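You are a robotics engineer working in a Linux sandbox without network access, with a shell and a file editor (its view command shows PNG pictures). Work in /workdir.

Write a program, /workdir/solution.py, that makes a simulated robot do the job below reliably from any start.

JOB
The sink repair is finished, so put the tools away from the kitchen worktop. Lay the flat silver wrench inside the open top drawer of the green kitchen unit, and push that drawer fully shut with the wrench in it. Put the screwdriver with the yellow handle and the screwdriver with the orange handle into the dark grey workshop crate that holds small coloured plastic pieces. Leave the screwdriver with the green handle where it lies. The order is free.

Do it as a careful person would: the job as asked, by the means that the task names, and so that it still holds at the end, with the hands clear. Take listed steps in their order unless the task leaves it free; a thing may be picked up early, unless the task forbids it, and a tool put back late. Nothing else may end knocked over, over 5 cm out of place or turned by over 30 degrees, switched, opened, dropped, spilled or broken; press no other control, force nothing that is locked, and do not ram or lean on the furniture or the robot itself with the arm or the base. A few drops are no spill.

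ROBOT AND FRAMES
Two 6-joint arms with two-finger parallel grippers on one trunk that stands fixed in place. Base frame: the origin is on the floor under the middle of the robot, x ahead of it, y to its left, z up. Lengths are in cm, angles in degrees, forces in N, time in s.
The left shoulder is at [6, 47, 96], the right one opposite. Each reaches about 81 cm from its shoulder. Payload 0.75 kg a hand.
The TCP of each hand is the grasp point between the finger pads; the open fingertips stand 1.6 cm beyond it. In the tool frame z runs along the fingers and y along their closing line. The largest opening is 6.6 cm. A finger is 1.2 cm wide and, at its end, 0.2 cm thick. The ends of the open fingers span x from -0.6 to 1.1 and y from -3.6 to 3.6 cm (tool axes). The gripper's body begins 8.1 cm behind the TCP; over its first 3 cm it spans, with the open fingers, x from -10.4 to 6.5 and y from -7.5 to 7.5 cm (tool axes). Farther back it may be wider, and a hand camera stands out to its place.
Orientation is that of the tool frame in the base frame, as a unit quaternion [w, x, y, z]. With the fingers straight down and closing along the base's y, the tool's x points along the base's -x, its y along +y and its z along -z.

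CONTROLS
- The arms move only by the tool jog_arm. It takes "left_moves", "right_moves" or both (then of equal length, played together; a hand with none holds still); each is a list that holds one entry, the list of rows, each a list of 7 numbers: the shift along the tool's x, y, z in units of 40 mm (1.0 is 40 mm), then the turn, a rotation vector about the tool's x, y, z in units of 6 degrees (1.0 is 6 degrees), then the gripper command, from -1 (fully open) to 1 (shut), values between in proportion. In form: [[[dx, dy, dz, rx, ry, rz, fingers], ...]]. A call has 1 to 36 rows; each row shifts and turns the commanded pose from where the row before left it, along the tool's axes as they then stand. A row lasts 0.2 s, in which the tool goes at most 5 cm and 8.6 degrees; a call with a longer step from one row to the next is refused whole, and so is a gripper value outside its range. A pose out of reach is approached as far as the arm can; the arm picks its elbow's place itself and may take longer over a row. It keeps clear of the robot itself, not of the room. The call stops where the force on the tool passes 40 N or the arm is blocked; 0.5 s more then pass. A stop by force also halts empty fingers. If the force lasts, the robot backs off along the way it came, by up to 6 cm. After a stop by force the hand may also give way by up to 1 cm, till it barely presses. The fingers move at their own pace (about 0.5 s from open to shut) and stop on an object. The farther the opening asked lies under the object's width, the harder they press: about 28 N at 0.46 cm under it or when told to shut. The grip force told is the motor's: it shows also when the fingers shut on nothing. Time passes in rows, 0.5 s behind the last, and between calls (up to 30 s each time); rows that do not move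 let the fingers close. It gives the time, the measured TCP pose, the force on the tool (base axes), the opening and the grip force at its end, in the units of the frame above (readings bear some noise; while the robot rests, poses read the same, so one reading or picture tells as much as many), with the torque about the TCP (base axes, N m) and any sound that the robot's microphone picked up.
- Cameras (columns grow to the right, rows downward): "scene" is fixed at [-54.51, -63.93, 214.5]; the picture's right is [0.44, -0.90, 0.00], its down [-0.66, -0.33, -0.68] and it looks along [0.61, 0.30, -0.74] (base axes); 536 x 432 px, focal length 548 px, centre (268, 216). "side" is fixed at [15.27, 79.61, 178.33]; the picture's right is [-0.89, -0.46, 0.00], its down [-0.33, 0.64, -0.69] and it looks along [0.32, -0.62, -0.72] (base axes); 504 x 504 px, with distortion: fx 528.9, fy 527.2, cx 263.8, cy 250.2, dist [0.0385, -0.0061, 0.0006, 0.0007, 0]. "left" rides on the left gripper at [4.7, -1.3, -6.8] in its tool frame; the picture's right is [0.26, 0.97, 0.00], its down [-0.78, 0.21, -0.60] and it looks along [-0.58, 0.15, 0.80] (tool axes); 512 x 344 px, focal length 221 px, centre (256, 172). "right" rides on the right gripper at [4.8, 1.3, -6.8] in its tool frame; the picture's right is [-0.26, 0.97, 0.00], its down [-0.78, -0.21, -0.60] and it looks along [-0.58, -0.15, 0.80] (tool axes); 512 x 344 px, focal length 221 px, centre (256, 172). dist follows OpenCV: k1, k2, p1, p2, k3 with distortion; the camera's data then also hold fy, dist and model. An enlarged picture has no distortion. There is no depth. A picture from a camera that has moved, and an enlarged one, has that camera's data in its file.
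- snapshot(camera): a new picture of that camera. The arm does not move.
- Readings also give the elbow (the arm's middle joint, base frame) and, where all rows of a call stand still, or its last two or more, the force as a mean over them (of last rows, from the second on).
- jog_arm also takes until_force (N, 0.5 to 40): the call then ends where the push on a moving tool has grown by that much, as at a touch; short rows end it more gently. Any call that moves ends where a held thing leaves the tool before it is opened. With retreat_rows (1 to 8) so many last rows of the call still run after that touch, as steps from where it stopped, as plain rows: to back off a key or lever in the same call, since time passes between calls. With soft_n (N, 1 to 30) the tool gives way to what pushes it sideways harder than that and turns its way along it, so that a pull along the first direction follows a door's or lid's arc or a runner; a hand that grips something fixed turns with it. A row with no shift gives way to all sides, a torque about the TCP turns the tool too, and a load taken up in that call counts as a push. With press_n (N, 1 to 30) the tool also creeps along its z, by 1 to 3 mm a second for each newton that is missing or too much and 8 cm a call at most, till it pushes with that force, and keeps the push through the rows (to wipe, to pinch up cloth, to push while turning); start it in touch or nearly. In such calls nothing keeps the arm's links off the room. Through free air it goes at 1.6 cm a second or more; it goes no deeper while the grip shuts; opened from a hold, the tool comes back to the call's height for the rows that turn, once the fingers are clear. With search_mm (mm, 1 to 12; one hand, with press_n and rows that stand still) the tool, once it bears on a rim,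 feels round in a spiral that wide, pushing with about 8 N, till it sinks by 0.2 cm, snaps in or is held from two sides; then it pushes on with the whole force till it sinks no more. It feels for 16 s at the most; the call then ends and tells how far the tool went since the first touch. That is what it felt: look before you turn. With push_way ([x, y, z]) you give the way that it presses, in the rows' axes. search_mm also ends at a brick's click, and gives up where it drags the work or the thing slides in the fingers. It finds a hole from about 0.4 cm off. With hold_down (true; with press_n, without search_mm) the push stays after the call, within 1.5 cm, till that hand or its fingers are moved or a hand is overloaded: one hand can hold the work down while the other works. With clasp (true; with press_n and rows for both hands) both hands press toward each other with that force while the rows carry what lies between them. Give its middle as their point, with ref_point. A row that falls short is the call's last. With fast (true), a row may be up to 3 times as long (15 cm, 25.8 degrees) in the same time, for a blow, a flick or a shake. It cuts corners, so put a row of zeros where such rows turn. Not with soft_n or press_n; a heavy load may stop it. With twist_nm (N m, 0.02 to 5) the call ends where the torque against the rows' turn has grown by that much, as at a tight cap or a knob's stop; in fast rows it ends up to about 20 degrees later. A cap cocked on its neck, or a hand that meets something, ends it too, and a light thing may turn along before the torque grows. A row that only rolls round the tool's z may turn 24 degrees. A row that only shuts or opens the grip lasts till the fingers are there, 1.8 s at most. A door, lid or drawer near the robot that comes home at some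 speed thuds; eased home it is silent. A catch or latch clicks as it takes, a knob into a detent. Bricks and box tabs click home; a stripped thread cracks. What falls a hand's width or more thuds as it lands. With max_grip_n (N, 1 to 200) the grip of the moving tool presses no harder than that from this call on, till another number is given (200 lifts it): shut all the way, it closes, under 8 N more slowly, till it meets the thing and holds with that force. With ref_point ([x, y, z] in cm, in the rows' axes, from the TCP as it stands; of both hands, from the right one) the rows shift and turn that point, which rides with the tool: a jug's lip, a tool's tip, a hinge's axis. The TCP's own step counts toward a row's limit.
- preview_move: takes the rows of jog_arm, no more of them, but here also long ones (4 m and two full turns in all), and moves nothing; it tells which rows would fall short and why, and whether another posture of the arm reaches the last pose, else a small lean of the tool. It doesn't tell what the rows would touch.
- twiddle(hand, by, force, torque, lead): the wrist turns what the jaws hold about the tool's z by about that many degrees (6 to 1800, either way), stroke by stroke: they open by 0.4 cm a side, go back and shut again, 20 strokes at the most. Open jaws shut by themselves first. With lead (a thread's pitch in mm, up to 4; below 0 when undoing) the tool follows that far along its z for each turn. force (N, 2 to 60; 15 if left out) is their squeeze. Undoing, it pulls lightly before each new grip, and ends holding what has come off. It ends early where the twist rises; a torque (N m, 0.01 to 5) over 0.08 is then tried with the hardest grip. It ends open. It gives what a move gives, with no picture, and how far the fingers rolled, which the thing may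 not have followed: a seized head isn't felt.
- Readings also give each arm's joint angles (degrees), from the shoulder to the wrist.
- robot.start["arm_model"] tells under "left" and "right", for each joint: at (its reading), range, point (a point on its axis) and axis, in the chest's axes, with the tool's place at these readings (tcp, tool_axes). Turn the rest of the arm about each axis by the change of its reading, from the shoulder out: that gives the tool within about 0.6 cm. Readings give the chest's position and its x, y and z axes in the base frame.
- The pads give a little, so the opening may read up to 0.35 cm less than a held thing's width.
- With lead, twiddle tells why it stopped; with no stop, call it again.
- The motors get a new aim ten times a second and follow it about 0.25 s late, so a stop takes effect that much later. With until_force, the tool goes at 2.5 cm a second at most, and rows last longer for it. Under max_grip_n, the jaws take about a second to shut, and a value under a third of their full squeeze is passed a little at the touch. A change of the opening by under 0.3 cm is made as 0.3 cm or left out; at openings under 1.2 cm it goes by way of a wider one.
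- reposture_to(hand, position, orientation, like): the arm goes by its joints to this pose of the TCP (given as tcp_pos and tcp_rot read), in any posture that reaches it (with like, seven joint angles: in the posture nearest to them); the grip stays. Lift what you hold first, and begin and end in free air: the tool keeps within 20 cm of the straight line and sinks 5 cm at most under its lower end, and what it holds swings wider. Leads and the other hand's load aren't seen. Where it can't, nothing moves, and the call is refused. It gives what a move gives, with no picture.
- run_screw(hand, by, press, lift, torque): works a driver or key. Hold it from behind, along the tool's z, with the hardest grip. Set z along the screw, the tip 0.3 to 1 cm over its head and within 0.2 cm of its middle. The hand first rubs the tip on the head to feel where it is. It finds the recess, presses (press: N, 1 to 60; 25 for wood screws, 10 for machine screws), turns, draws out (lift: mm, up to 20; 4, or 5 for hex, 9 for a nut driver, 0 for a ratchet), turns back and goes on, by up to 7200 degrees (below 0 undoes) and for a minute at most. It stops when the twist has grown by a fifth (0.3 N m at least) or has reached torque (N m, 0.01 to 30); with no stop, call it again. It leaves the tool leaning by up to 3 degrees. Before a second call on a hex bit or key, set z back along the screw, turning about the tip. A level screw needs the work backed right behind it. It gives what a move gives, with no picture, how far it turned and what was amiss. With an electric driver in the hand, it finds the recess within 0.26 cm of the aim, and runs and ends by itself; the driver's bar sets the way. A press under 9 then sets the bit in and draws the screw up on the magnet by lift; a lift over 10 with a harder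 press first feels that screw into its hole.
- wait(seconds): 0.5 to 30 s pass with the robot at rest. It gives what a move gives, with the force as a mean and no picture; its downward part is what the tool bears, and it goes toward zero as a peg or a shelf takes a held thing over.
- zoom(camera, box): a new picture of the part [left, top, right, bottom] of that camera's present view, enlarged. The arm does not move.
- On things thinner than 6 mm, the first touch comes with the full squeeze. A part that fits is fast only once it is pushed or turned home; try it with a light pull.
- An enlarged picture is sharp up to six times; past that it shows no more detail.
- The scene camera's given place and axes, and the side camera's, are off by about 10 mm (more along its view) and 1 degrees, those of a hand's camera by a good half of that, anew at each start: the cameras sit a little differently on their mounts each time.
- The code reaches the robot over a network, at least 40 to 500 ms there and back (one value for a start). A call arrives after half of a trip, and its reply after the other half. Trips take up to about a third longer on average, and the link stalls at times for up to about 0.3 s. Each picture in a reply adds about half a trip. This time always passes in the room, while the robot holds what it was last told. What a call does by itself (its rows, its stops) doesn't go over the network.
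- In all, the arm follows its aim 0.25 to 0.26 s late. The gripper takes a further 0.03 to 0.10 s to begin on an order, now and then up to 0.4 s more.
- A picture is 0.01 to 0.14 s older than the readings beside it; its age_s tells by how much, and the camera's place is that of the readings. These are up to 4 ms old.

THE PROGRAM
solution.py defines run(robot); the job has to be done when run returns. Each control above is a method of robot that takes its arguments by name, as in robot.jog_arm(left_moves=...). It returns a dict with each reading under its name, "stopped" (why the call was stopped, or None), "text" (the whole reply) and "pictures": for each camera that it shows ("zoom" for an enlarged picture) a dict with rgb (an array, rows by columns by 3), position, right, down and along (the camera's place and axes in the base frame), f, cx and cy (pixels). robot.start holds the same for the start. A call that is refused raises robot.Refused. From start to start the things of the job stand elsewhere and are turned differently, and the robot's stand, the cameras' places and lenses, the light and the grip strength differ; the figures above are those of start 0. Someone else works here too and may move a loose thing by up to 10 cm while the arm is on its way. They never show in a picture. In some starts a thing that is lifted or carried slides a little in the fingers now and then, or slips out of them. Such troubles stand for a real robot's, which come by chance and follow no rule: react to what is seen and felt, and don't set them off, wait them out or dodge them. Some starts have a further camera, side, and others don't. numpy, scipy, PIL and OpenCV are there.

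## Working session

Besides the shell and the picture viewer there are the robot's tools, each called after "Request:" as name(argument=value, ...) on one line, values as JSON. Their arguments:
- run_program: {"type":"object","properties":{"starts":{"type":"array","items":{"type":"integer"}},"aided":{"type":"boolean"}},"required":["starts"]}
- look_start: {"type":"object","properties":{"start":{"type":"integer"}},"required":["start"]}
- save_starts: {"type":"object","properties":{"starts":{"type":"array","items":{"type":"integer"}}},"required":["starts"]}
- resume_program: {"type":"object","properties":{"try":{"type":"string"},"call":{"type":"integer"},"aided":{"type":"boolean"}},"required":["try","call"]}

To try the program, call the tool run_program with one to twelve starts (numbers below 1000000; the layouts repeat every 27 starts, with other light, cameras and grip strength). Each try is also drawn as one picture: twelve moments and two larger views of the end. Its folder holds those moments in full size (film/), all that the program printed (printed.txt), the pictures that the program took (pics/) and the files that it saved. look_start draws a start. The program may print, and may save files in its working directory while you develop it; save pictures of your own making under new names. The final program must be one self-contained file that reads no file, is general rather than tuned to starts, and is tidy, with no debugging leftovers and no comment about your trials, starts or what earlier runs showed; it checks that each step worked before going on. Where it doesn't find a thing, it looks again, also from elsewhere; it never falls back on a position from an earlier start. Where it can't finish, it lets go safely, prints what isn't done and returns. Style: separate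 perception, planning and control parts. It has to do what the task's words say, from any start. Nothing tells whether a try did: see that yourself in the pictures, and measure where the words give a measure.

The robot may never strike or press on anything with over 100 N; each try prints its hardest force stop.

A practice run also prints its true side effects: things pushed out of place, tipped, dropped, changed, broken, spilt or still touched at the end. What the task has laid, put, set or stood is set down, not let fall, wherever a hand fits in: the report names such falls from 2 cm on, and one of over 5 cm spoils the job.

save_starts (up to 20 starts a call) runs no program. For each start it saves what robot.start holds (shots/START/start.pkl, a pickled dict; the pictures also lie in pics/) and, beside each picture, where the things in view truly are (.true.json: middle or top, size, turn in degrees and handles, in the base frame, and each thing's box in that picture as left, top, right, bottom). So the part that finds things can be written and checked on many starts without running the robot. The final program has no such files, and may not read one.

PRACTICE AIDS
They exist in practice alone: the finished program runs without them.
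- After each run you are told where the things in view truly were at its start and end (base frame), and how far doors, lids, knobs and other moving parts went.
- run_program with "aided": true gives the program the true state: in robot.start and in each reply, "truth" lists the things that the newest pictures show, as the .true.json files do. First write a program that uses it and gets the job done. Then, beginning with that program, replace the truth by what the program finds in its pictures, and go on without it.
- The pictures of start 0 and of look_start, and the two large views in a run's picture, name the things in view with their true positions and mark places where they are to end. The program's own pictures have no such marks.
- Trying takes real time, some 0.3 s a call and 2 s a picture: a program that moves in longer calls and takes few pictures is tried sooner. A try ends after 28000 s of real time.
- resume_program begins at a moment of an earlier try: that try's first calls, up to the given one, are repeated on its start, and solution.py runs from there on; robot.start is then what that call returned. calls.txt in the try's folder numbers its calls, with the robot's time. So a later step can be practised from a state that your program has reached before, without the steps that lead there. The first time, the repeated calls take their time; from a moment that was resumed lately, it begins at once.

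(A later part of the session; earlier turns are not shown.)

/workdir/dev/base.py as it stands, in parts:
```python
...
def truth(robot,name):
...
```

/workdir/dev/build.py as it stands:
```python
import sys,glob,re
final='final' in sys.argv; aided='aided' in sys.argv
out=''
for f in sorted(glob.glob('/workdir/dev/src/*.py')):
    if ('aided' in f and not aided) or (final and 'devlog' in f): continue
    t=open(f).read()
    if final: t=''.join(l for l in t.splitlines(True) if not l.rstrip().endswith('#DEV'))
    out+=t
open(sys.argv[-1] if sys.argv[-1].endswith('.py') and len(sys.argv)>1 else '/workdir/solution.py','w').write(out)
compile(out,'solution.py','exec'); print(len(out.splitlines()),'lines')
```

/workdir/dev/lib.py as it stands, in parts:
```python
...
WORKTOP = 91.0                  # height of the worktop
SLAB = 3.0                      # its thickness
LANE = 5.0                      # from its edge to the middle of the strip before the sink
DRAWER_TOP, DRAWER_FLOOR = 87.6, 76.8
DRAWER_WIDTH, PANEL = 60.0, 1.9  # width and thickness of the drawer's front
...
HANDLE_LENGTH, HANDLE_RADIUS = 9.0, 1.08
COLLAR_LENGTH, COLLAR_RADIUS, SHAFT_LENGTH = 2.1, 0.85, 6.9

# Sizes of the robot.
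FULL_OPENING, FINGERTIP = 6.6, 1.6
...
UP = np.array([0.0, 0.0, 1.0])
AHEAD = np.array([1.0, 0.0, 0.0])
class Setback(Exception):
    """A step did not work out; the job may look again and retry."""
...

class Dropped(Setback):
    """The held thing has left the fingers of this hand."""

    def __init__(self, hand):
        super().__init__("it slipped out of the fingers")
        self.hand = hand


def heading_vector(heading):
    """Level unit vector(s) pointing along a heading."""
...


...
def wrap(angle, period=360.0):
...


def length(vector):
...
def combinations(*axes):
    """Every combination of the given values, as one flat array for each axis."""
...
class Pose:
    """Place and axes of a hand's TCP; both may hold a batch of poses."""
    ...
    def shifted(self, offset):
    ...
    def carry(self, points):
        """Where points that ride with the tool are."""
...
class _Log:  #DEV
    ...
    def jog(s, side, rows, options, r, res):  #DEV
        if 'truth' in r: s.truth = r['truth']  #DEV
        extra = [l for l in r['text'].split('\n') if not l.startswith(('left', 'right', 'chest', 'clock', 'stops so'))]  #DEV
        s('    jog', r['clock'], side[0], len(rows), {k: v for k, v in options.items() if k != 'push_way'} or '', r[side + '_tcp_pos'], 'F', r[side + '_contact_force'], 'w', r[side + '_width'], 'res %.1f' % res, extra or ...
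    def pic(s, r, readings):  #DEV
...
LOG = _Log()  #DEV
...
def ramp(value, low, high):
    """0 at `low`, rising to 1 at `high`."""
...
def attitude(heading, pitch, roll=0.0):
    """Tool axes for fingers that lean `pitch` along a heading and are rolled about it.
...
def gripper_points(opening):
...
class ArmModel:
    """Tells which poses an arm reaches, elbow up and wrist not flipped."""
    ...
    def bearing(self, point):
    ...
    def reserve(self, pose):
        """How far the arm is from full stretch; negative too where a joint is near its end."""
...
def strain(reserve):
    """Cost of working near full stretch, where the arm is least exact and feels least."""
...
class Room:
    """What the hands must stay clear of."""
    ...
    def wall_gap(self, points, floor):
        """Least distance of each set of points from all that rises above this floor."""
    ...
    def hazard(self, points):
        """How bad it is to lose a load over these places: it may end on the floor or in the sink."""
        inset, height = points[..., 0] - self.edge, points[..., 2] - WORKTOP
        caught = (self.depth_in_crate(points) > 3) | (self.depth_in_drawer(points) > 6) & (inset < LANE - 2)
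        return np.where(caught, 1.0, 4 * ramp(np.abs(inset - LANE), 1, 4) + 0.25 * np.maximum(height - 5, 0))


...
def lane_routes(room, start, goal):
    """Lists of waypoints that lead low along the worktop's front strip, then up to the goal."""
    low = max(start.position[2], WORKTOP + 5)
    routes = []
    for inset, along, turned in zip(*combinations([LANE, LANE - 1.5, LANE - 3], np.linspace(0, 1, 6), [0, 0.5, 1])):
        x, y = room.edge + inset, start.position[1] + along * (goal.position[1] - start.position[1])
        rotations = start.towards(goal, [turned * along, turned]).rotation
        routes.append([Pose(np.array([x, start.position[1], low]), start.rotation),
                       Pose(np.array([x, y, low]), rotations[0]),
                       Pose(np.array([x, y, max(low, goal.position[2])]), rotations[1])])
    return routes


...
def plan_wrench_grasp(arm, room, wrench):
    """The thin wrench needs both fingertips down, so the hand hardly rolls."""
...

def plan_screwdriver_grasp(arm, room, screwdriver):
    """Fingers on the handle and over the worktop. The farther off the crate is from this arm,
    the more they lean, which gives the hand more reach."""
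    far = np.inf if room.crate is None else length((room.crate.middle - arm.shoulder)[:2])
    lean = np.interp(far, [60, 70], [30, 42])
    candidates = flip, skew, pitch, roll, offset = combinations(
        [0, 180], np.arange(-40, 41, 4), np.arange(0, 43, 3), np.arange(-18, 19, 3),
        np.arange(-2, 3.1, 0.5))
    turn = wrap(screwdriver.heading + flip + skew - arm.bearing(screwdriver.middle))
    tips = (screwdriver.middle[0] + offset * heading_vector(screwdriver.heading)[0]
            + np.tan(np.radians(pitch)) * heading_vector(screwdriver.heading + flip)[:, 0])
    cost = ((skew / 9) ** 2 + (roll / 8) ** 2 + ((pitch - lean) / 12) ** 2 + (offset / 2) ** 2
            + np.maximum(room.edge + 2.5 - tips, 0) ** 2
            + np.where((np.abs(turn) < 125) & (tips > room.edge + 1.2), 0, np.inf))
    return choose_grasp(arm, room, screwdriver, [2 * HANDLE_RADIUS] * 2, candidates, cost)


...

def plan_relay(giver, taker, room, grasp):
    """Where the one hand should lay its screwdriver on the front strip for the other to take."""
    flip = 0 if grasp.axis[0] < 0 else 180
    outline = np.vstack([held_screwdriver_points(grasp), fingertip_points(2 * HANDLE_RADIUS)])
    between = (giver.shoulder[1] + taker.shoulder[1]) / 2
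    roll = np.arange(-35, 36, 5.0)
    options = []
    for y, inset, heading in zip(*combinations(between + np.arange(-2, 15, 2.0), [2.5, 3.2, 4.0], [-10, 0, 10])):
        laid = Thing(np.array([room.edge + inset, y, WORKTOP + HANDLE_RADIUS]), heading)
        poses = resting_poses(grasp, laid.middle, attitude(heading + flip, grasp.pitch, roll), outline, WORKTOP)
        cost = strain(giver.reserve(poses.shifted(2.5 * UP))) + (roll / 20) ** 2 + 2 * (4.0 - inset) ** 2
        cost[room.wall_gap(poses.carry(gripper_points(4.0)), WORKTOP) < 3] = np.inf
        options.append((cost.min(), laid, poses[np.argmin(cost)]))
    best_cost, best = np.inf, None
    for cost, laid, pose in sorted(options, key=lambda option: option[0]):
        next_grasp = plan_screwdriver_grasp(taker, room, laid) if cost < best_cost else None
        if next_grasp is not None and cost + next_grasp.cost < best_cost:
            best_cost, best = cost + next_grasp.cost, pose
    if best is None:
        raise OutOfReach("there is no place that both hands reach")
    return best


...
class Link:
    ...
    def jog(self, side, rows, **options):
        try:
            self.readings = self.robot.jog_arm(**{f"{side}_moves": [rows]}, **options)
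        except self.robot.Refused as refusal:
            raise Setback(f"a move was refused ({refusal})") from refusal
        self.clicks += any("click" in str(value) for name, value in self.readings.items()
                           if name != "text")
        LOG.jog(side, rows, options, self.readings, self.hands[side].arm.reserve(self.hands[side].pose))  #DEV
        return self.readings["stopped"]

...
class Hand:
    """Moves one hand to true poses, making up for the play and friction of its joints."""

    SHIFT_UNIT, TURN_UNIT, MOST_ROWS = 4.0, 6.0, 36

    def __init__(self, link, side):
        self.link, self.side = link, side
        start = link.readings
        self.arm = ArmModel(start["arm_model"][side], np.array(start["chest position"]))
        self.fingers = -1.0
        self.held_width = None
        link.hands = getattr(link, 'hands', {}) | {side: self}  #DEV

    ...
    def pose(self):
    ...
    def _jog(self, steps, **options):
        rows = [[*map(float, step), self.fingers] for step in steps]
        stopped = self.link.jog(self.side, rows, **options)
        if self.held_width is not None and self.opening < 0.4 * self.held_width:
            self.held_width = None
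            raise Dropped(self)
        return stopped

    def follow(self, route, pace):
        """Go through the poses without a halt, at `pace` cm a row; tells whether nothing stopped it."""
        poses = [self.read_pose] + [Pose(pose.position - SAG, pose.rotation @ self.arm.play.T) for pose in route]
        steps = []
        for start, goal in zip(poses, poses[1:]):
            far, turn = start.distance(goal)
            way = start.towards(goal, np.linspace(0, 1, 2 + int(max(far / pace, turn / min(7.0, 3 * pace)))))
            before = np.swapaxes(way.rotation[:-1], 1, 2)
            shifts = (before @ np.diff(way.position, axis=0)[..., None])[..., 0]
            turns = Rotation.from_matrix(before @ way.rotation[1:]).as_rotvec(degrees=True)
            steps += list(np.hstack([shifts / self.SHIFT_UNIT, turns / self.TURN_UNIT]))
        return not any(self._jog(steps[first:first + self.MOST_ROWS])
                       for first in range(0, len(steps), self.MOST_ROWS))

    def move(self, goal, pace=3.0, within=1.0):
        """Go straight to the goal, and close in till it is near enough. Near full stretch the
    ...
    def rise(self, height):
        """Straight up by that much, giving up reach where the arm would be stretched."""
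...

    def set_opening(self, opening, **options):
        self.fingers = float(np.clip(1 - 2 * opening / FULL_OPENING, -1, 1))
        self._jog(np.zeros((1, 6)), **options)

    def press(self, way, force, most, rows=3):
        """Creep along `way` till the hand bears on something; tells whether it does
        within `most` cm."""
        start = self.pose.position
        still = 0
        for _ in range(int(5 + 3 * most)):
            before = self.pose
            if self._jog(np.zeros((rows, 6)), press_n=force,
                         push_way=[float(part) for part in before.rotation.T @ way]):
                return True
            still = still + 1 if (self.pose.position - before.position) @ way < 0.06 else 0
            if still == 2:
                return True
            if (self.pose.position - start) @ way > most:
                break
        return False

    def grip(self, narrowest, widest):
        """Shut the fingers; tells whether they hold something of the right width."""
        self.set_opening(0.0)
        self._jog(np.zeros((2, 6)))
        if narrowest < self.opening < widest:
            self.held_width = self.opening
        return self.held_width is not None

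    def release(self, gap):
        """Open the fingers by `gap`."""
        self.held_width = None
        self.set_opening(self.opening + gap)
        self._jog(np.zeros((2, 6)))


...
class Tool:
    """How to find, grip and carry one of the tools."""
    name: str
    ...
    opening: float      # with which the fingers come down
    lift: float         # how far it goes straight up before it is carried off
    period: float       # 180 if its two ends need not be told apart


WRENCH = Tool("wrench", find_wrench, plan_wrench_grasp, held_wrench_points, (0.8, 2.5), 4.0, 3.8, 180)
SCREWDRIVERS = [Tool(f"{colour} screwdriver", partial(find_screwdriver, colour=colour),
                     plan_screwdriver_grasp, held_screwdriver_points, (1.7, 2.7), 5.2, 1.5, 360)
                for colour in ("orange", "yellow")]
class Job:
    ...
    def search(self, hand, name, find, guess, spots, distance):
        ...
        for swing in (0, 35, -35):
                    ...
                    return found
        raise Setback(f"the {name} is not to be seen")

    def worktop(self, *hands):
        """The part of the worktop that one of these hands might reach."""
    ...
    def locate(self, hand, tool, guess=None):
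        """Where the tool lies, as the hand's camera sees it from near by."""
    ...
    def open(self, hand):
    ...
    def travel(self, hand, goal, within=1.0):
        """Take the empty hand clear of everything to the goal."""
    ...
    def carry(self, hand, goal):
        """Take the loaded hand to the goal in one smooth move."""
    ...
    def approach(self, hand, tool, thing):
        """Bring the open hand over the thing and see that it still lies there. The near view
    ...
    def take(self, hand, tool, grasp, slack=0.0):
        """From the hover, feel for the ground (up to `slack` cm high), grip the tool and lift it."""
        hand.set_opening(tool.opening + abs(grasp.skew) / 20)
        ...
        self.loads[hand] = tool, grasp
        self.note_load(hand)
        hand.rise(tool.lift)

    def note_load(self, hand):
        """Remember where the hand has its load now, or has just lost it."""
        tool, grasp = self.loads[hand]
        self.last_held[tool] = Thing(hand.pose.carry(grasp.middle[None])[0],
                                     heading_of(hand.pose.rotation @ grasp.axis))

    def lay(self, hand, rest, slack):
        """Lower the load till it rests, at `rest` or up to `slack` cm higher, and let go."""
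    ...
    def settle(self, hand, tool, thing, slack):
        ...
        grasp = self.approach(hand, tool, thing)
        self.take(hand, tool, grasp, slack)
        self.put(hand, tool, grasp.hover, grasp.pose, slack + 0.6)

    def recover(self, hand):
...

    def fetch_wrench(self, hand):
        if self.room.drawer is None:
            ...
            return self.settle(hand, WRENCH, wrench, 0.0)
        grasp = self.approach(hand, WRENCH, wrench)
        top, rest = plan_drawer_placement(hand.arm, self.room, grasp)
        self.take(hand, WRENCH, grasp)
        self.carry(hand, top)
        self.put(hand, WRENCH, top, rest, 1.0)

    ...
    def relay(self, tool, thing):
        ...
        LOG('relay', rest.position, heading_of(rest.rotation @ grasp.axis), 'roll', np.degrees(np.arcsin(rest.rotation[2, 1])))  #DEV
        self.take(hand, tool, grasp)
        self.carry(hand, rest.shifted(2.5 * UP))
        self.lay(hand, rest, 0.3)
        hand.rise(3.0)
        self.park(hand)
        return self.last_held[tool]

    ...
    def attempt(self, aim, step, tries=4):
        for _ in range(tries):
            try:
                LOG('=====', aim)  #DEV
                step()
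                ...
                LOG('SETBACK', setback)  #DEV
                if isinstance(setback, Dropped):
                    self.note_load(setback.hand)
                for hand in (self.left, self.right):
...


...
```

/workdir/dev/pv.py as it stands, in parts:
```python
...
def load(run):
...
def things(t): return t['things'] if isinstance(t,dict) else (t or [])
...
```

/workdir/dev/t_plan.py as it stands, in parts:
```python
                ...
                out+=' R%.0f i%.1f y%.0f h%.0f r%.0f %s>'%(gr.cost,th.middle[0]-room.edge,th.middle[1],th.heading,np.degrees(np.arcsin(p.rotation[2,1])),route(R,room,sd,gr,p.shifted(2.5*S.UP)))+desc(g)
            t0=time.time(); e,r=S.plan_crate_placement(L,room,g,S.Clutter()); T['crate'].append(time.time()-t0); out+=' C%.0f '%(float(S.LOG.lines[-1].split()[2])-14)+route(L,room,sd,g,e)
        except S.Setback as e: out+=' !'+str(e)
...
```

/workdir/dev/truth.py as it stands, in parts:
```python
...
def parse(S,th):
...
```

View /workdir/runs/013_start30/film.png

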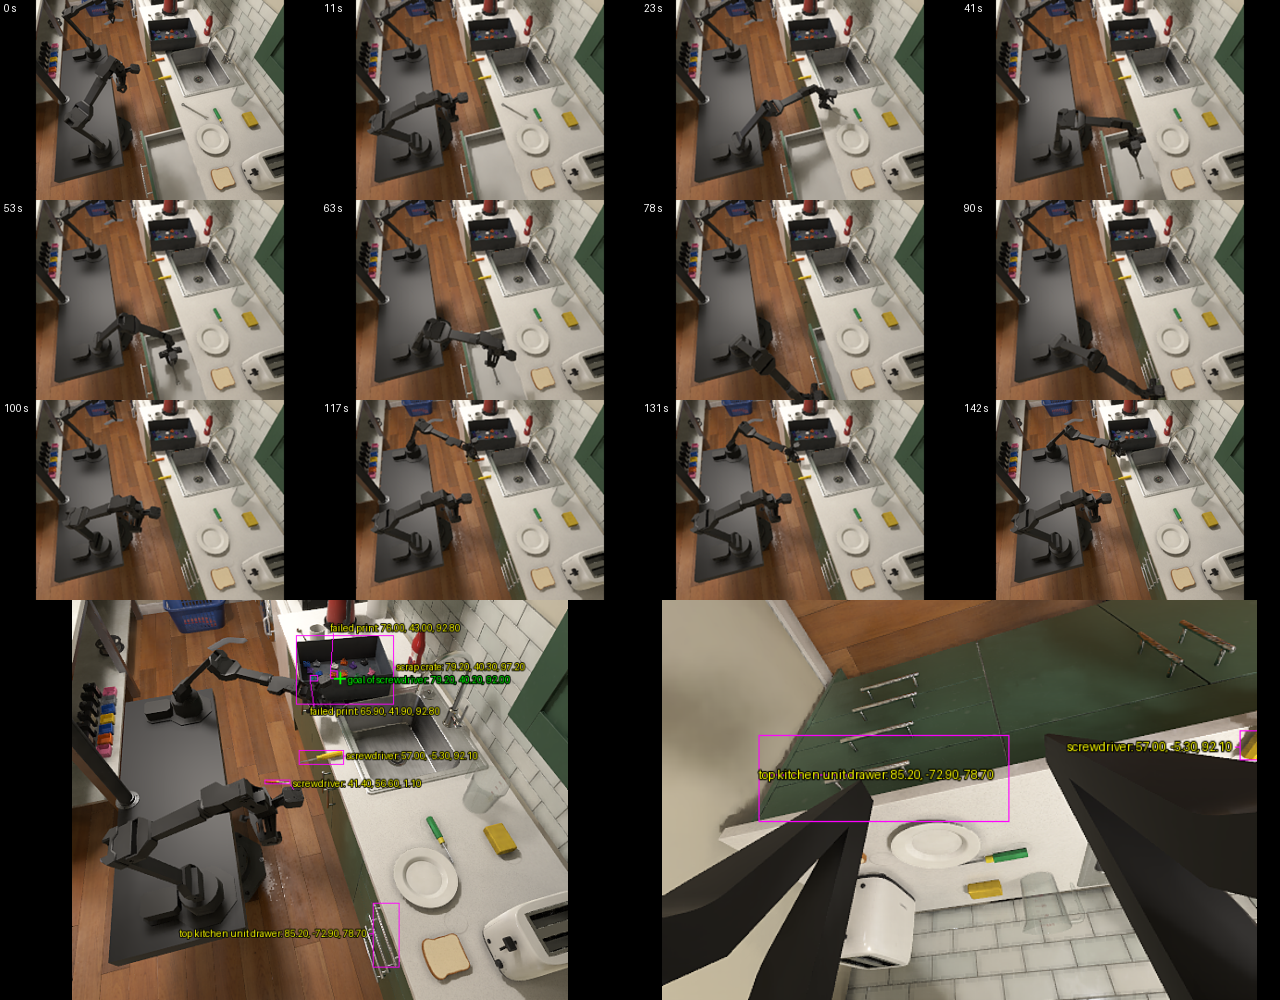

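```bash
cd /workdir && cp -r dev/src dev/src_v1 && python3 - <<'EOF'
import re
def sub(f,a,b,n=1):
    p='dev/src/'+f; s=open(p).read(); assert s.count(a)>=1,(f,a); open(p,'w').write(s.replace(a,b) if n==0 else s.replace(a,b,n))
sub('00_head.py','LANE = 5.0                      # from its edge to the middle of the strip before the sink\n',
 'STRIP = 9.0                     # from its edge to the raised rim of the sink\nLANE = 5.5                      # from its edge to where a falling thing is least likely to be lost\n')
sub('00_head.py','COLLAR_LENGTH, COLLAR_RADIUS, SHAFT_LENGTH = 2.1, 0.85, 6.9\n',
 'COLLAR_LENGTH, COLLAR_RADIUS, SHAFT_LENGTH = 2.1, 0.85, 6.9\nBALANCE = -1.1                  # from the handle\'s middle to where a screwdriver balances\n')
sub('00_head.py','class Dropped(Setback):','class Missing(Setback):\n    """A thorough search has not shown the thing."""\n\n\nclass Dropped(Setback):')
sub('20_planning.py','''    """Fingers on the handle and over the worktop. The farther off the crate is from this arm,
    the more they lean, which gives the hand more reach."""''','''    """Fingers over the worktop and near where the screwdriver balances. The farther off the
    crate is from this arm, the more they lean, which gives the hand more reach."""''')
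sub('20_planning.py','''        np.arange(-2, 3.1, 0.5))
    turn = wrap(screwdriver.heading + flip + skew - arm.bearing(screwdriver.middle))
    tips = (screwdriver.middle[0] + offset * heading_vector(screwdriver.heading)[0]
            + np.tan(np.radians(pitch)) * heading_vector(screwdriver.heading + flip)[:, 0])
    cost = ((skew / 9) ** 2 + (roll / 8) ** 2 + ((pitch - lean) / 12) ** 2 + (offset / 2) ** 2
            + np.maximum(room.edge + 2.5 - tips, 0) ** 2
            + np.where((np.abs(turn) < 125) & (tips > room.edge + 1.2), 0, np.inf))''','''        BALANCE + np.array([-2, -1, 0, 0.3, 0.6, 1, 1.5, 2.5, 4]))
    turn = wrap(screwdriver.heading + flip + skew - arm.bearing(screwdriver.middle))
    tips = screwdriver.middle[0] + offset * heading_vector(screwdriver.heading)[0] - room.edge
    cost = ((skew / 9) ** 2 + (roll / 8) ** 2 + ((pitch - lean) / 12) ** 2 + (offset - BALANCE) ** 2
            + np.maximum(1.2 - tips, 0) ** 2 + np.where((np.abs(turn) < 125) & (tips > 0.5), 0, np.inf))''')
sub('20_planning.py','''def plan_relay(giver, taker, room, grasp):
    """Where the one hand should lay its screwdriver on the front strip for the other to take."""''','''DEEPEST = STRIP - HANDLE_LENGTH / 2 - 0.6   # inset of a handle that lies flat before the sink


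def plan_draw_in(arm, room, pose, grasp):
    """Where to slide a screwdriver that lies on the brink, so that it is lifted well inside it."""
    wanted = max(room.edge + DEEPEST - pose.carry(grasp.middle[None])[0, 0], 0)
    ahead, aside = combinations(np.linspace(wanted, 0, 6), np.arange(-8, 9.0))
    poses = pose.shifted(np.stack([ahead, aside, 0 * ahead], axis=-1))
    gap = room.wall_gap(poses.carry(gripper_points(2 * HANDLE_RADIUS)), WORKTOP)
    cost = (2 * (wanted - ahead) + np.abs(aside) / 5 + np.maximum(4 - gap, 0) ** 2
            + np.minimum(strain(arm.reserve(poses.shifted(2 * AHEAD))), 20))
    return Pose(poses.position[np.argmin(cost)], pose.rotation)


def plan_relay(giver, taker, room, grasp):
    """Where on the front strip the one hand should leave its screwdriver for the other to take."""''')
sub('20_planning.py','[2.5, 3.2, 4.0], [-10, 0, 10])):','DEEPEST - np.array([0, 0.7, 1.4]), [-10, 0, 10])):')
sub('20_planning.py','2 * (4.0 - inset) ** 2','(DEEPEST - inset) ** 2')
sub('30_control.py','''        if self.held_width is not None and self.opening < 0.4 * self.held_width:''','''        if self.held_width is not None and (self.opening < 0.4 * self.held_width
                                            or "left the tool" in (stopped or "")):''')
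sub('30_control.py','''        self.set_opening(0.0)
        self._jog(np.zeros((2, 6)))
        if narrowest''','''        self.set_opening(0.0, max_grip_n=self.FULL_SQUEEZE)
        self._jog(np.zeros((2, 6)))
        if narrowest''')
sub('30_control.py','''    def release(self, gap):
        """Open the fingers by `gap`."""
        self.held_width = None
        self.set_opening(self.opening + gap)
''','''    def ease(self, squeeze):
        """Go on holding with no more than this force."""
        self._jog(np.zeros((2, 6)), max_grip_n=squeeze)

    def release(self, gap):
        """Open the fingers by `gap`."""
        self.held_width = None
        self.set_opening(self.opening + gap, max_grip_n=self.FULL_SQUEEZE)
''')
sub('30_control.py','''    SHIFT_UNIT, TURN_UNIT, MOST_ROWS = 4.0, 6.0, 36
''','''    SHIFT_UNIT, TURN_UNIT, MOST_ROWS, FULL_SQUEEZE = 4.0, 6.0, 36, 200
''')
sub('30_control.py','''    def set_opening(self, opening, **options):
        self.fingers = float(np.clip(1 - 2 * opening / FULL_OPENING, -1, 1))
        self._jog(np.zeros((1, 6)), **options)''','''    def set_opening(self, opening):
        self.fingers = float(np.clip(1 - 2 * opening / FULL_OPENING, -1, 1))
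        self._jog(np.zeros((1, 6)), max_grip_n=self.FULL_SQUEEZE)''')
sub('30_control.py','self.set_opening(0.0, max_grip_n=self.FULL_SQUEEZE)','self.set_opening(0.0)')
sub('30_control.py','self.set_opening(self.opening + gap, max_grip_n=self.FULL_SQUEEZE)','self.set_opening(self.opening + gap)')
sub('40_job.py','''    lift: float         # how far it goes straight up before it is carried off
''','''    squeeze: float      # force with which it is carried
    lift: float         # how far it goes straight up before it is carried off
''')
sub('40_job.py','(0.8, 2.5), 4.0, 3.8, 180)','(0.8, 2.5), 4.0, 40, 3.8, 180)')
sub('40_job.py','(1.7, 2.7), 5.2, 1.5, 360)','(1.7, 2.7), 5.2, 7, 1.5, 360)')
sub('40_job.py','raise Setback(f"the {name} is not to be seen")','raise Missing(f"the {name} is not to be seen")')
sub('40_job.py','feel for the ground (up to `slack` cm high), grip the tool and lift it."""','feel for the ground (up to `slack` cm high) and grip the tool."""')
sub('40_job.py','''        self.note_load(hand)
        hand.rise(tool.lift)
''','''        self.note_load(hand)

    def lift(self, hand):
        """Take the load off the ground. A round handle is held lightly, so that it is not
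        squeezed away if it slips."""
        tool, _ = self.loads[hand]
        hand.ease(tool.squeeze)
        hand.rise(tool.lift)
''')
sub('40_job.py','''        self.take(hand, tool, grasp, slack)
''','''        self.take(hand, tool, grasp, slack)
        self.lift(hand)
''')
sub('40_job.py','''        self.take(hand, WRENCH, grasp)
''','''        self.take(hand, WRENCH, grasp)
        self.lift(hand)
''')
sub('40_job.py','''        self.take(hand, tool, grasp)
        self.carry(hand, rest.shifted(2.5 * UP))
        self.lay(hand, rest, 0.3)
''','''        self.take(hand, tool, grasp)
        rest = rest.shifted((hand.pose.position - grasp.pose.position) * UP)
        hand.move(rest.shifted(0.4 * UP), pace=0.8, within=0.7)
        self.lay(hand, rest, 0.0)
''')
sub('40_job.py','''        self.take(hand, tool, grasp)
        self.carry(hand, entry)
''','''        self.take(hand, tool, grasp)
        hand.move(plan_draw_in(hand.arm, room, hand.pose, grasp), pace=0.8, within=0.5)
        self.lift(hand)
        self.carry(hand, entry)
''')
sub('40_job.py','''        for _ in range(tries):
            try:
                LOG''','''        while tries > 0:
            try:
                LOG''')
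sub('40_job.py','''                if isinstance(setback, Dropped):
''','''                tries -= 3 if isinstance(setback, Missing) else 1
                if isinstance(setback, Dropped):
''')
sub('40_job.py','tries=4','tries=6')
sub('30_control.py',"        LOG.jog(","        LOG.jog(")
sub('01_devlog.py',"'w', r[side + '_width'],","'w', r[side + '_width'], 'g%.0f' % r[side + '_grasp_force'],")
sub('01_devlog.py',"if k != 'push_way'","if k != 'push_way' and v != 200")
EOF
python3 dev/build.py dev/lib.py; python3 dev/build.py; sed -i 's/out+=.*route(R,room,sd,gr,p.shifted(2.5\*S.UP)))+desc(g)/out+=" R%.0f i%.1f y%.0f h%.0f r%.0f>"%(gr.cost,th.middle[0]-room.edge,th.middle[1],th.heading,np.degrees(np.arcsin(p.rotation[2,1])))+desc(g)/' dev/t_plan.py; sed -i 's/^            t0=time.time(); e,r=S.plan_crate_placement(L,room,g,S.Clutter());/            d=S.plan_draw_in(L,room,g.pose,g); out+=" d%.1f,%.0f"%tuple((d.position-g.pose.position)[:2]); g=S.replace(g,pose=d); t0=time.time(); e,r=S.plan_crate_placement(L,room,g,S.Clutter());/' dev/t_plan.py; time python3 dev/t_plan.py
```

```text
1725 lines
1725 lines
 0 W c0.8 p21 k0 r0 v3 h26 | c1.3 p36 k0 r0 d3.1,-3 C5 v1 h75 | c12.4 p42 k-12 r-18 R1 i3.2 y2 h-10 r35>c0.9 p42 k-4 r-3 d0.7,4 C4 v1 h82
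 1 W c1.1 p18 k0 r0 v3 h22 | c1.3 p39 k0 r0 d3.1,0 C1 v1 h72 | None R1 i3.2 y2 h-10 r35>c0.8 p42 k-4 r-3 d0.7,4 C1 v1 h93
 2 W c1.0 p24 k0 r0 v1 h20 | c1.3 p42 k0 r0 d3.1,1 C14 v1 h91 | None R4 i2.5 y0 h-10 r35>c9.3 p42 k-8 r-14 d1.4,8 C10 v1 h112
 3 W c8.1 p42 k10 r3 v3 h31 | c1.3 p42 k0 r0 d3.1,0 C14 v1 h88 | None R4 i2.5 y-0 h-10 r35>c9.3 p42 k-8 r-14 d1.4,8 C11 v1 h107
 4 W c1.9 p21 k-5 r0 v3 h30 | c1.4 p42 k0 r-3 d3.1,4 C1 v1 h84 | None R1 i3.2 y-2 h-10 r15>c0.6 p42 k-4 r-3 d0.7,3 C1 v1 h102
 5 W c0.4 p12 k0 r0 v1 h26 | c1.3 p39 k0 r0 d3.1,-1 C1 v3 h86 | c12.3 p42 k-12 r-18 R1 i3.2 y2 h-10 r35>c0.9 p42 k-4 r-3 d0.7,4 C1 v1 h87
 6 W c2.3 p30 k5 r0 v1 h34 | c1.3 p42 k0 r0 d3.1,0 C6 v1 h101 | c12.2 p42 k-12 r-18 R1 i3.2 y2 h-10 r35>c0.8 p42 k-4 r-3 d0.7,4 C4 v1 h101
 7 W c7.0 p42 k5 r0 v3 h86 | c1.3 p42 k0 r0 d3.1,0 C4 v1 h71 | c5.6 p42 k-8 r-11 R1 i3.2 y-2 h-10 r15>c0.6 p42 k-4 r-3 d0.7,3 C2 v1 h112
 8 W c0.2 p0 k0 r0 v3 h22 | c1.3 p36 k0 r0 d3.1,-1 C1 v1 h79 | c6.0 p42 k-8 r-11 R1 i3.2 y-2 h-10 r15>c0.9 p42 k-4 r-3 d0.7,3 C1 v1 h95
 9 W c1.0 p24 k0 r0 v0 h40 | c1.3 p39 k0 r0 d3.1,-2 C1 v1 h77 | c12.3 p42 k-12 r-18 R1 i3.2 y2 h-10 r35>c0.8 p42 k-4 r-3 d0.7,4 C1 v1 h85
10 W c2.4 p33 k5 r0 v3 h37 | c1.3 p42 k0 r0 d3.1,0 C3 v1 h70 | c12.2 p42 k-12 r-18 R1 i3.2 y2 h-10 r35>c0.8 p42 k-4 r-3 d0.7,4 C3 v1 h107
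11 W c2.6 p33 k5 r0 v0 h48 | c1.3 p42 k0 r0 d3.1,0 C2 v3 h77 | c12.2 p42 k-12 r-18 R1 i3.2 y2 h-10 r35>c0.8 p42 k-4 r-3 d0.7,4 C1 v1 h98
12 W c0.4 p15 k0 r0 v0 h25 | c1.3 p42 k0 r0 d3.1,0 C3 v1 h80 | c4.2 p42 k-8 r-8 d3.1,7 C3 v1 h103
13 W c0.7 p18 k0 r0 v3 h29 | c1.3 p39 k0 r0 d3.1,0 C2 v1 h82 | c12.2 p42 k-12 r-18 R1 i3.2 y2 h-10 r35>c0.8 p42 k-4 r-3 d0.7,4 C1 v1 h103
14 W c18.1 p42 k25 r2 v3 h48 | c1.3 p42 k0 r0 d3.1,0 C9 v1 h94 | c12.2 p42 k-12 r-18 R1 i3.2 y2 h-10 r35>c0.8 p42 k-4 r-3 d0.7,4 C7 v1 h97
15 W c0.2 p3 k0 r0 v3 h23 | c3.0 p36 k4 r9 d3.1,-4 C1 v1 h96 | c6.6 p42 k-8 r-11 R1 i3.2 y2 h-0 r20>c0.8 p36 k-4 r-2 d0.7,3 C1 v1 h106
16 W c0.8 p18 k0 r0 v3 h25 | c1.3 p42 k0 r0 d3.1,0 C23 v1 h78 | c12.2 p42 k-12 r-18 R1 i3.2 y2 h-10 r35>c0.8 p42 k-4 r-3 d0.7,4 C18 v1 h122
17 W c1.6 p15 k5 r0 v3 h25 | c1.3 p42 k0 r0 d3.1,0 C8 v1 h79 | c12.2 p42 k-12 r-18 R1 i3.2 y2 h-10 r35>c0.8 p42 k-4 r-3 d0.7,4 C6 v1 h101
18 W c0.6 p18 k0 r0 v3 h25 | c1.3 p39 k0 r0 d3.1,-1 C6 v1 h119 | c12.3 p42 k-12 r-18 R1 i3.2 y2 h-10 r35>c0.9 p42 k-4 r-3 d0.7,4 C4 v1 h114
19 W c4.0 p42 k5 r0 v1 h54 | c1.3 p42 k0 r0 d3.1,0 C15 v1 h90 | c4.2 p42 k-8 r-8 d3.1,7 C14 v1 h87
20 W c2.2 p36 k0 r0 v0 h41 | c1.3 p42 k0 r0 d3.1,-1 C4 v3 h99 | None R4 i2.5 y0 h-10 r35>c9.3 p42 k-8 r-14 d1.4,8 C2 v1 h110
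21 W c30.8 p42 k-35 r-6 v1 h76 | c1.3 p42 k0 r0 d3.1,0 C4 v1 h84 | c12.2 p42 k-12 r-18 R1 i3.2 y2 h-10 r35>c0.8 p42 k-4 r-3 d0.7,4 C2 v1 h90
22 W c9.3 p39 k15 r3 v3 h26 | c1.3 p42 k0 r0 d3.1,0 C14 v1 h89 | c12.3 p42 k-12 r-18 R1 i3.2 y2 h-10 r35>c0.8 p42 k-4 r-3 d0.7,4 C12 v1 h120
23 W c2.1 p33 k0 r0 v3 h34 | c1.3 p42 k0 r0 d3.1,-1 C9 v1 h99 | c1.4 p42 k0 r-3 d3.1,5 C9 v1 h101
24 W c0.4 p12 k0 r0 v1 h24 | c1.3 p42 k0 r0 d3.1,0 C2 v1 h80 | c1.4 p42 k0 r-3 d3.1,5 C2 v1 h81
25 W c1.2 p27 k0 r0 v3 h25 | c1.3 p42 k0 r0 d3.1,0 C6 v1 h86 | c1.4 p42 k0 r-3 d3.1,5 C6 v1 h105
26 W c1.8 p24 k5 r0 v1 h30 | c1.3 p39 k0 r0 d3.1,-3 C1 v1 h71 | c12.3 p42 k-12 r-18 R1 i3.2 y2 h-10 r35>c0.9 p42 k-4 r-3 d0.7,4 C1 v1 h109
{'route': (np.float64(0.2), 0.2), 'crate': (np.float64(2.5), 3.1), 'relay': (np.float64(2.6), 3.4)}
real	3m36.376s
user	4m5.637s
sys	0m2.734s
```

```bash
cd /workdir && cat > dev/ed.py <<'EOF'
def sub(f,a,b):
    p='/workdir/dev/src/'+f; s=open(p).read(); assert s.count(a)==1,(f,s.count(a),a); open(p,'w').write(s.replace(a,b))
EOF
python3 - <<'EOF'
import sys; sys.path.insert(0,'/workdir/dev'); from ed import sub
sub('20_planning.py','4 * ramp(np.abs(inset - LANE), 1, 4)','5 * ramp(np.abs(inset - LANE), 0.5, 3.5)')
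sub('20_planning.py','low = max(start.position[2], WORKTOP + 5)','low = max(start.position[2] + 1, WORKTOP + 4)')
sub('20_planning.py','''def plan_screwdriver_grasp(''','''RAKE_OPENING = 3.5


def plan_rake(arm, room, wrench):
    """For a wrench that lies crosswise at arm's length: poses that set the parted fingertips
    down behind it and draw it nearer, or None."""
    bearing = arm.bearing(wrench.middle)
    away = bearing + wrap(wrench.heading + 90 - bearing, 180)
    pull = min(12.0, wrench.middle[0] - room.edge - 7)
    skew, pitch, offset = combinations(np.arange(-20, 21, 5), np.arange(0, 46, 3), np.arange(-3, 4))
    rotation = attitude(away + skew, pitch)
    behind = 1.2 + RAKE_OPENING / 2 * np.abs(np.sin(np.radians(skew)))
    tips = wrench.middle + np.outer(offset, heading_vector(wrench.heading)) + np.outer(behind, heading_vector(away))
    tips[:, 2] = WORKTOP
    starts = Pose(tips - rotation @ [0.6, 0.0, FINGERTIP], rotation)
    hovers = starts.shifted(3.5 * UP - heading_vector(away))
    cost = ((skew / 10) ** 2 + (pitch / 40) ** 2 + (offset / 1.5) ** 2
            + strain(np.minimum(arm.reserve(starts), arm.reserve(hovers) + 0.5)))
    best = np.argmin(cost)
    if pull < 3 or not np.isfinite(cost[best]):
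        return None
    return hovers[best], starts[best], starts[best].shifted(-pull * heading_vector(away + skew[best]))


def plan_screwdriver_grasp(''')
sub('30_control.py','def follow(self, route, pace):','def follow(self, route, pace, **options):')
sub('30_control.py','self._jog(steps[first:first + self.MOST_ROWS])','self._jog(steps[first:first + self.MOST_ROWS], **options)')
sub('30_control.py','''        for _ in range(int(5 + 3 * most)):
            before = self.pose
            if self._jog(np.zeros((rows, 6)), press_n=force,
                         push_way=[float(part) for part in before.rotation.T @ way]):''','''        for _ in range(int(5 + 3 * most)):
            before = self.pose
            if self._jog(np.zeros((rows, 6)), **self._pushing(way, force)):''')
sub('30_control.py','''    def follow(''','''    def _pushing(self, way, force):
        return {"press_n": force, "push_way": [float(part) for part in self.pose.rotation.T @ way]}

    def follow(''')
sub('30_control.py','''    def grip(self''','''    def drag(self, goal):
        """Draw the fingertips along the ground to the goal."""
        for _ in range(6):
            rest = (goal.position - self.pose.position) * [1, 1, 0]
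            if length(rest) > 1.5:
                self.follow([self.pose.shifted(rest)], 0.5, **self._pushing(-UP, 3))

    def grip(self''')
sub('40_job.py','''        grasp = self.approach(hand, WRENCH, wrench)
        top, rest''','''        grasp = plan_wrench_grasp(hand.arm, self.room, wrench)
        if grasp is None or abs(grasp.skew) > 12:
            wrench = self.rake(hand, wrench)
        grasp = self.approach(hand, WRENCH, wrench)
        top, rest''')
sub('40_job.py','''    def fetch_wrench(self, hand):''','''    def rake(self, hand, wrench):
        """Draw the wrench nearer, where the fingers can close square on it; tells where it lies then."""
        poses = plan_rake(hand.arm, self.room, wrench)
        if poses is None:
            return wrench
        hover, start, end = poses
        LOG('rake', start.position, end.position, hand.arm.reserve(start))  #DEV
        self.travel(hand, hover, within=0.7)
        hand.set_opening(RAKE_OPENING)
        hand.move(start.shifted(1.2 * UP), pace=0.6, within=0.5)
        hand.press(-UP, 3, most=2.0)
        hand.drag(end)
        hand.rise(4.0)
        return self.locate(hand, WRENCH, replace(wrench, middle=wrench.middle + end.position - start.position))

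    def fetch_wrench(self, hand):''')
EOF
python3 dev/build.py dev/lib.py; python3 dev/build.py; cat > /tmp/t.py <<'EOF'
import sys,pickle,numpy as np
sys.path.insert(0,'/workdir/dev'); import truth, lib as S
np.set_printoptions(precision=1,suppress=True)
for n in (3,14,21,22):
    st=pickle.load(open(f'shots/{n}/start.pkl','rb')); o=truth.parse(S,truth.things(n))
    R=S.ArmModel(st['arm_model']['right'],np.array(st['chest position'])); room=S.Room(o['edge']+.7,o['crate'],o['drawer'])
    p=S.plan_rake(R,room,o['wrench'])
    if p is None: print(n,None); continue
    w=S.replace(o['wrench'],middle=o['wrench'].middle+p[2].position-p[1].position); g=S.plan_wrench_grasp(R,room,w)
    print(n,o['wrench'].middle,o['wrench'].heading,p[1].position,p[2].position,R.reserve(p[1]),np.degrees(np.arccos(-p[1].rotation[2,2])),g.cost,g.skew,g.pitch)
EOF
python3 /tmp/t.py
```

```text
1776 lines
1776 lines
3 [ 73.  -39.7  91.3] -50.0 [ 73.5 -39.2  92.6] [ 69.1 -42.3  92.6] 3.61098775663703 45.00000000000001 2.848330660469748 5.0 36.0
14 [ 71.3 -38.   91.3] -73.0 [ 72.  -37.8  92.6] [ 63.8 -40.3  92.6] 3.919635729084554 36.00000000000001 3.479438921107345 5.0 24.0
21 [ 74.9 -36.1  91.5] 86.0 [ 75.4 -36.1  92.6] [ 63.4 -35.3  92.6] 2.9490016255308333 45.00000000000001 3.0720258829362774 -5.0 30.0
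22 None
```

```bash
cd /workdir && python3 - <<'EOF'
import sys; sys.path.insert(0,'/workdir/dev'); from ed import sub
sub('20_planning.py','pull = min(12.0, wrench.middle[0] - room.edge - 7)','pull = min(14.0, wrench.middle[0] - room.edge - LANE)')
sub('20_planning.py','if pull < 3 or','if pull < 2 or')
EOF
python3 dev/build.py dev/lib.py; python3 dev/build.py; python3 /tmp/t.py
```

```text
1776 lines
1776 lines
3 [ 73.  -39.7  91.3] -50.0 [ 73.5 -39.2  92.6] [ 67.9 -43.1  92.6] 3.61098775663703 45.00000000000001 2.183657731463564 5.0 30.0
14 [ 71.3 -38.   91.3] -73.0 [ 72.  -37.8  92.6] [ 62.4 -40.7  92.6] 3.919635729084554 36.00000000000001 2.083459137555689 5.0 21.0
21 [ 74.9 -36.1  91.5] 86.0 [ 75.4 -36.1  92.6] [ 61.7 -35.2  92.6] 2.9490016255308333 45.00000000000001 1.8410614735019473 -5.0 21.0
22 [ 65.3 -36.6  91.3] -77.0 [ 66.5 -36.3  92.7] [ 62.5 -37.3  92.7] 4.086216211045532 21.0 3.298641755713707 5.0 12.0
```

Request:
run_program(starts=[48,30,41])

```text
start 48: the program ran to its end; ended at 315 s after 211 calls; force stops 1, the hardest at 40 N; side effects: none; picture: runs/023_start48/film.png
truly, at the start (base frame, cm): ten millimeter wrench middle [74.9, -36.0, 91.5], turned 176.0 degrees; top kitchen unit drawer inside top [54.8, -72.8, 76.8], turned -90.0 degrees; top kitchen unit drawer middle [48.2, -72.8, 78.7], slid to 32.0 (shut 0.0, open 47.5); screwdriver middle [52.0, -5.3, 92.1], turned 82.0 degrees; scrap crate middle [75.6, 39.5, 97.2], turned 173.0 degrees; screwdriver middle [52.0, 15.7, 92.1], turned 82.0 degrees; failed print middle [65.3, 48.7, 92.7], turned -2.0 degrees; failed print middle [67.9, 41.7, 92.8], turned -24.0 degrees
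truly, at the end (base frame, cm): ten millimeter wrench middle [75.8, -65.4, 77.0], turned 178.0 degrees; top kitchen unit drawer middle [80.2, -72.8, 78.7], slid to -0.0 (shut 0.0, open 47.5); screwdriver middle [66.7, 35.9, 93.7], turned 62.0 degrees; scrap crate middle [75.6, 39.5, 97.2], turned 173.0 degrees; screwdriver middle [68.8, 38.5, 94.8], turned 5.0 degrees; failed print middle [60.7, 50.2, 92.7], turned -5.0 degrees; failed print middle [60.9, 40.2, 92.8], turned 44.0 degrees; failed print middle [61.5, 31.4, 92.9], turned 114.0 degrees; failed print middle [65.3, 48.7, 92.7], turned -2.0 degrees; failed print middle [67.9, 41.7, 92.8], turned -24.0 degrees
truly, parts that move: top kitchen unit drawer slides from 0 (shut) to 475 (open) mm: 320 at the start, 0 to 320.1 on the way, -0 at the end; toaster browning dial turns from 0 (shut) to 250 (open) degrees: 100 at the start, 100 to 100 on the way, 100 at the end; second kitchen unit drawer slides from 0 (shut) to 475 (open) mm: 0 at the start, 0 to 0 on the way, 0 at the end; toaster lever slides from 0 (shut) to 76 (open) mm: -0 at the start, -0 to -0 on the way, -0 at the end

start 30: the program ran to its end; ended at 321 s after 207 calls; force stops 13, the hardest at 40 N; side effects: none; picture: runs/023_start30/film.png
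truly, at the start (base frame, cm): ten millimeter wrench middle [73.0, -39.7, 91.3], turned 40.0 degrees; top kitchen unit drawer inside top [59.8, -72.9, 76.8], turned -90.0 degrees; top kitchen unit drawer middle [53.2, -72.9, 78.7], slid to 32.0 (shut 0.0, open 47.5); screwdriver middle [57.0, -5.3, 92.1], turned 82.0 degrees; scrap crate middle [79.2, 40.3, 97.2], turned -8.0 degrees; screwdriver middle [57.0, 15.7, 92.1], turned 82.0 degrees; failed print middle [65.9, 48.6, 92.7], turned 75.0 degrees; failed print middle [65.6, 53.4, 92.7], turned -12.0 degrees; failed print middle [65.9, 41.9, 92.8], turned 152.0 degrees; failed print middle [63.9, 32.9, 92.9], turned 72.0 degrees
truly, at the end (base frame, cm): ten millimeter wrench middle [81.1, -69.3, 77.0], turned 1.0 degrees; top kitchen unit drawer middle [85.2, -72.9, 78.7], slid to 0.0 (shut 0.0, open 47.5); screwdriver middle [72.2, 48.7, 94.7], turned -37.0 degrees; scrap crate middle [79.2, 40.3, 97.2], turned -8.0 degrees; screwdriver middle [71.2, 38.5, 93.6], turned 5.0 degrees; failed print middle [66.0, 48.6, 92.7], turned 75.0 degrees; failed print middle [65.6, 53.4, 92.7], turned -12.0 degrees; failed print middle [65.9, 41.9, 92.8], turned 152.0 degrees; failed print middle [63.9, 32.9, 92.9], turned 72.0 degrees; failed print middle [69.7, 45.4, 92.8], turned -4.0 degrees
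truly, parts that move: top kitchen unit drawer slides from 0 (shut) to 475 (open) mm: 320 at the start, 0 to 320.1 on the way, 0 at the end; toaster browning dial turns from 0 (shut) to 250 (open) degrees: 100 at the start, 100 to 100 on the way, 100 at the end; second kitchen unit drawer slides from 0 (shut) to 475 (open) mm: 0 at the start, 0 to 0 on the way, 0 at the end; third kitchen unit drawer slides from 0 (shut) to 475 (open) mm: 0 at the start, 0 to 0 on the way, 0 at the end; toaster lever slides from 0 (shut) to 76 (open) mm: -0 at the start, -0 to -0 on the way, -0 at the end

start 41: the program ran to its end; ended at 410 s after 222 calls; force stops 1, the hardest at 40 N; side effects: none; picture: runs/023_start41/film.png
truly, at the start (base frame, cm): ten millimeter wrench middle [71.3, -38.1, 91.3], turned -163.0 degrees; top kitchen unit drawer inside top [54.8, -72.9, 76.8], turned -90.0 degrees; top kitchen unit drawer middle [48.2, -72.9, 78.7], slid to 32.0 (shut 0.0, open 47.5); screwdriver middle [52.0, -5.3, 92.1], turned 82.0 degrees; scrap crate middle [78.5, 48.6, 97.0], turned 178.0 degrees; screwdriver middle [52.0, 15.7, 92.1], turned 82.0 degrees; failed print middle [62.3, 52.5, 92.6], turned 151.0 degrees; failed print middle [63.8, 47.8, 92.6], turned 50.0 degrees; failed print middle [62.7, 57.9, 92.6], turned 1.0 degrees; failed print middle [65.2, 39.2, 92.6], turned 120.0 degrees
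truly, at the end (base frame, cm): ten millimeter wrench middle [76.3, -65.0, 77.0], turned 174.0 degrees; top kitchen unit drawer middle [80.2, -72.9, 78.7], slid to -0.0 (shut 0.0, open 47.5); screwdriver middle [70.1, 52.6, 94.9], turned -73.0 degrees; scrap crate middle [78.5, 48.6, 97.0], turned 178.0 degrees; screwdriver middle [69.3, 43.7, 92.6], turned 124.0 degrees; failed print middle [62.3, 52.5, 92.6], turned 151.0 degrees; failed print middle [63.8, 47.8, 92.6], turned 50.0 degrees; failed print middle [62.7, 57.9, 92.6], turned 1.0 degrees; failed print middle [65.8, 38.5, 92.6], turned 123.0 degrees; failed print middle [67.4, 56.8, 92.6], turned 4.0 degrees
truly, parts that move: top kitchen unit drawer slides from 0 (shut) to 475 (open) mm: 320 at the start, 0 to 320.6 on the way, -0 at the end; toaster cancel button slides from 0 (shut) to 2 (open) mm: -0 at the start, -0 to -0 on the way, -0 at the end; toaster browning dial turns from 0 (shut) to 250 (open) degrees: 100 at the start, 100 to 100 on the way, 100 at the end; second kitchen unit drawer slides from 0 (shut) to 475 (open) mm: 0 at the start, 0 to 0 on the way, 0 at the end; third kitchen unit drawer slides from 0 (shut) to 475 (open) mm: 0 at the start, 0 to 0 on the way, 0 at the end; toaster lever slides from 0 (shut) to 76 (open) mm: -0 at the start, -0 to -0 on the way, -0 at the end
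While trying to lay the wrench in the drawer: it slipped out of the fingers.
```

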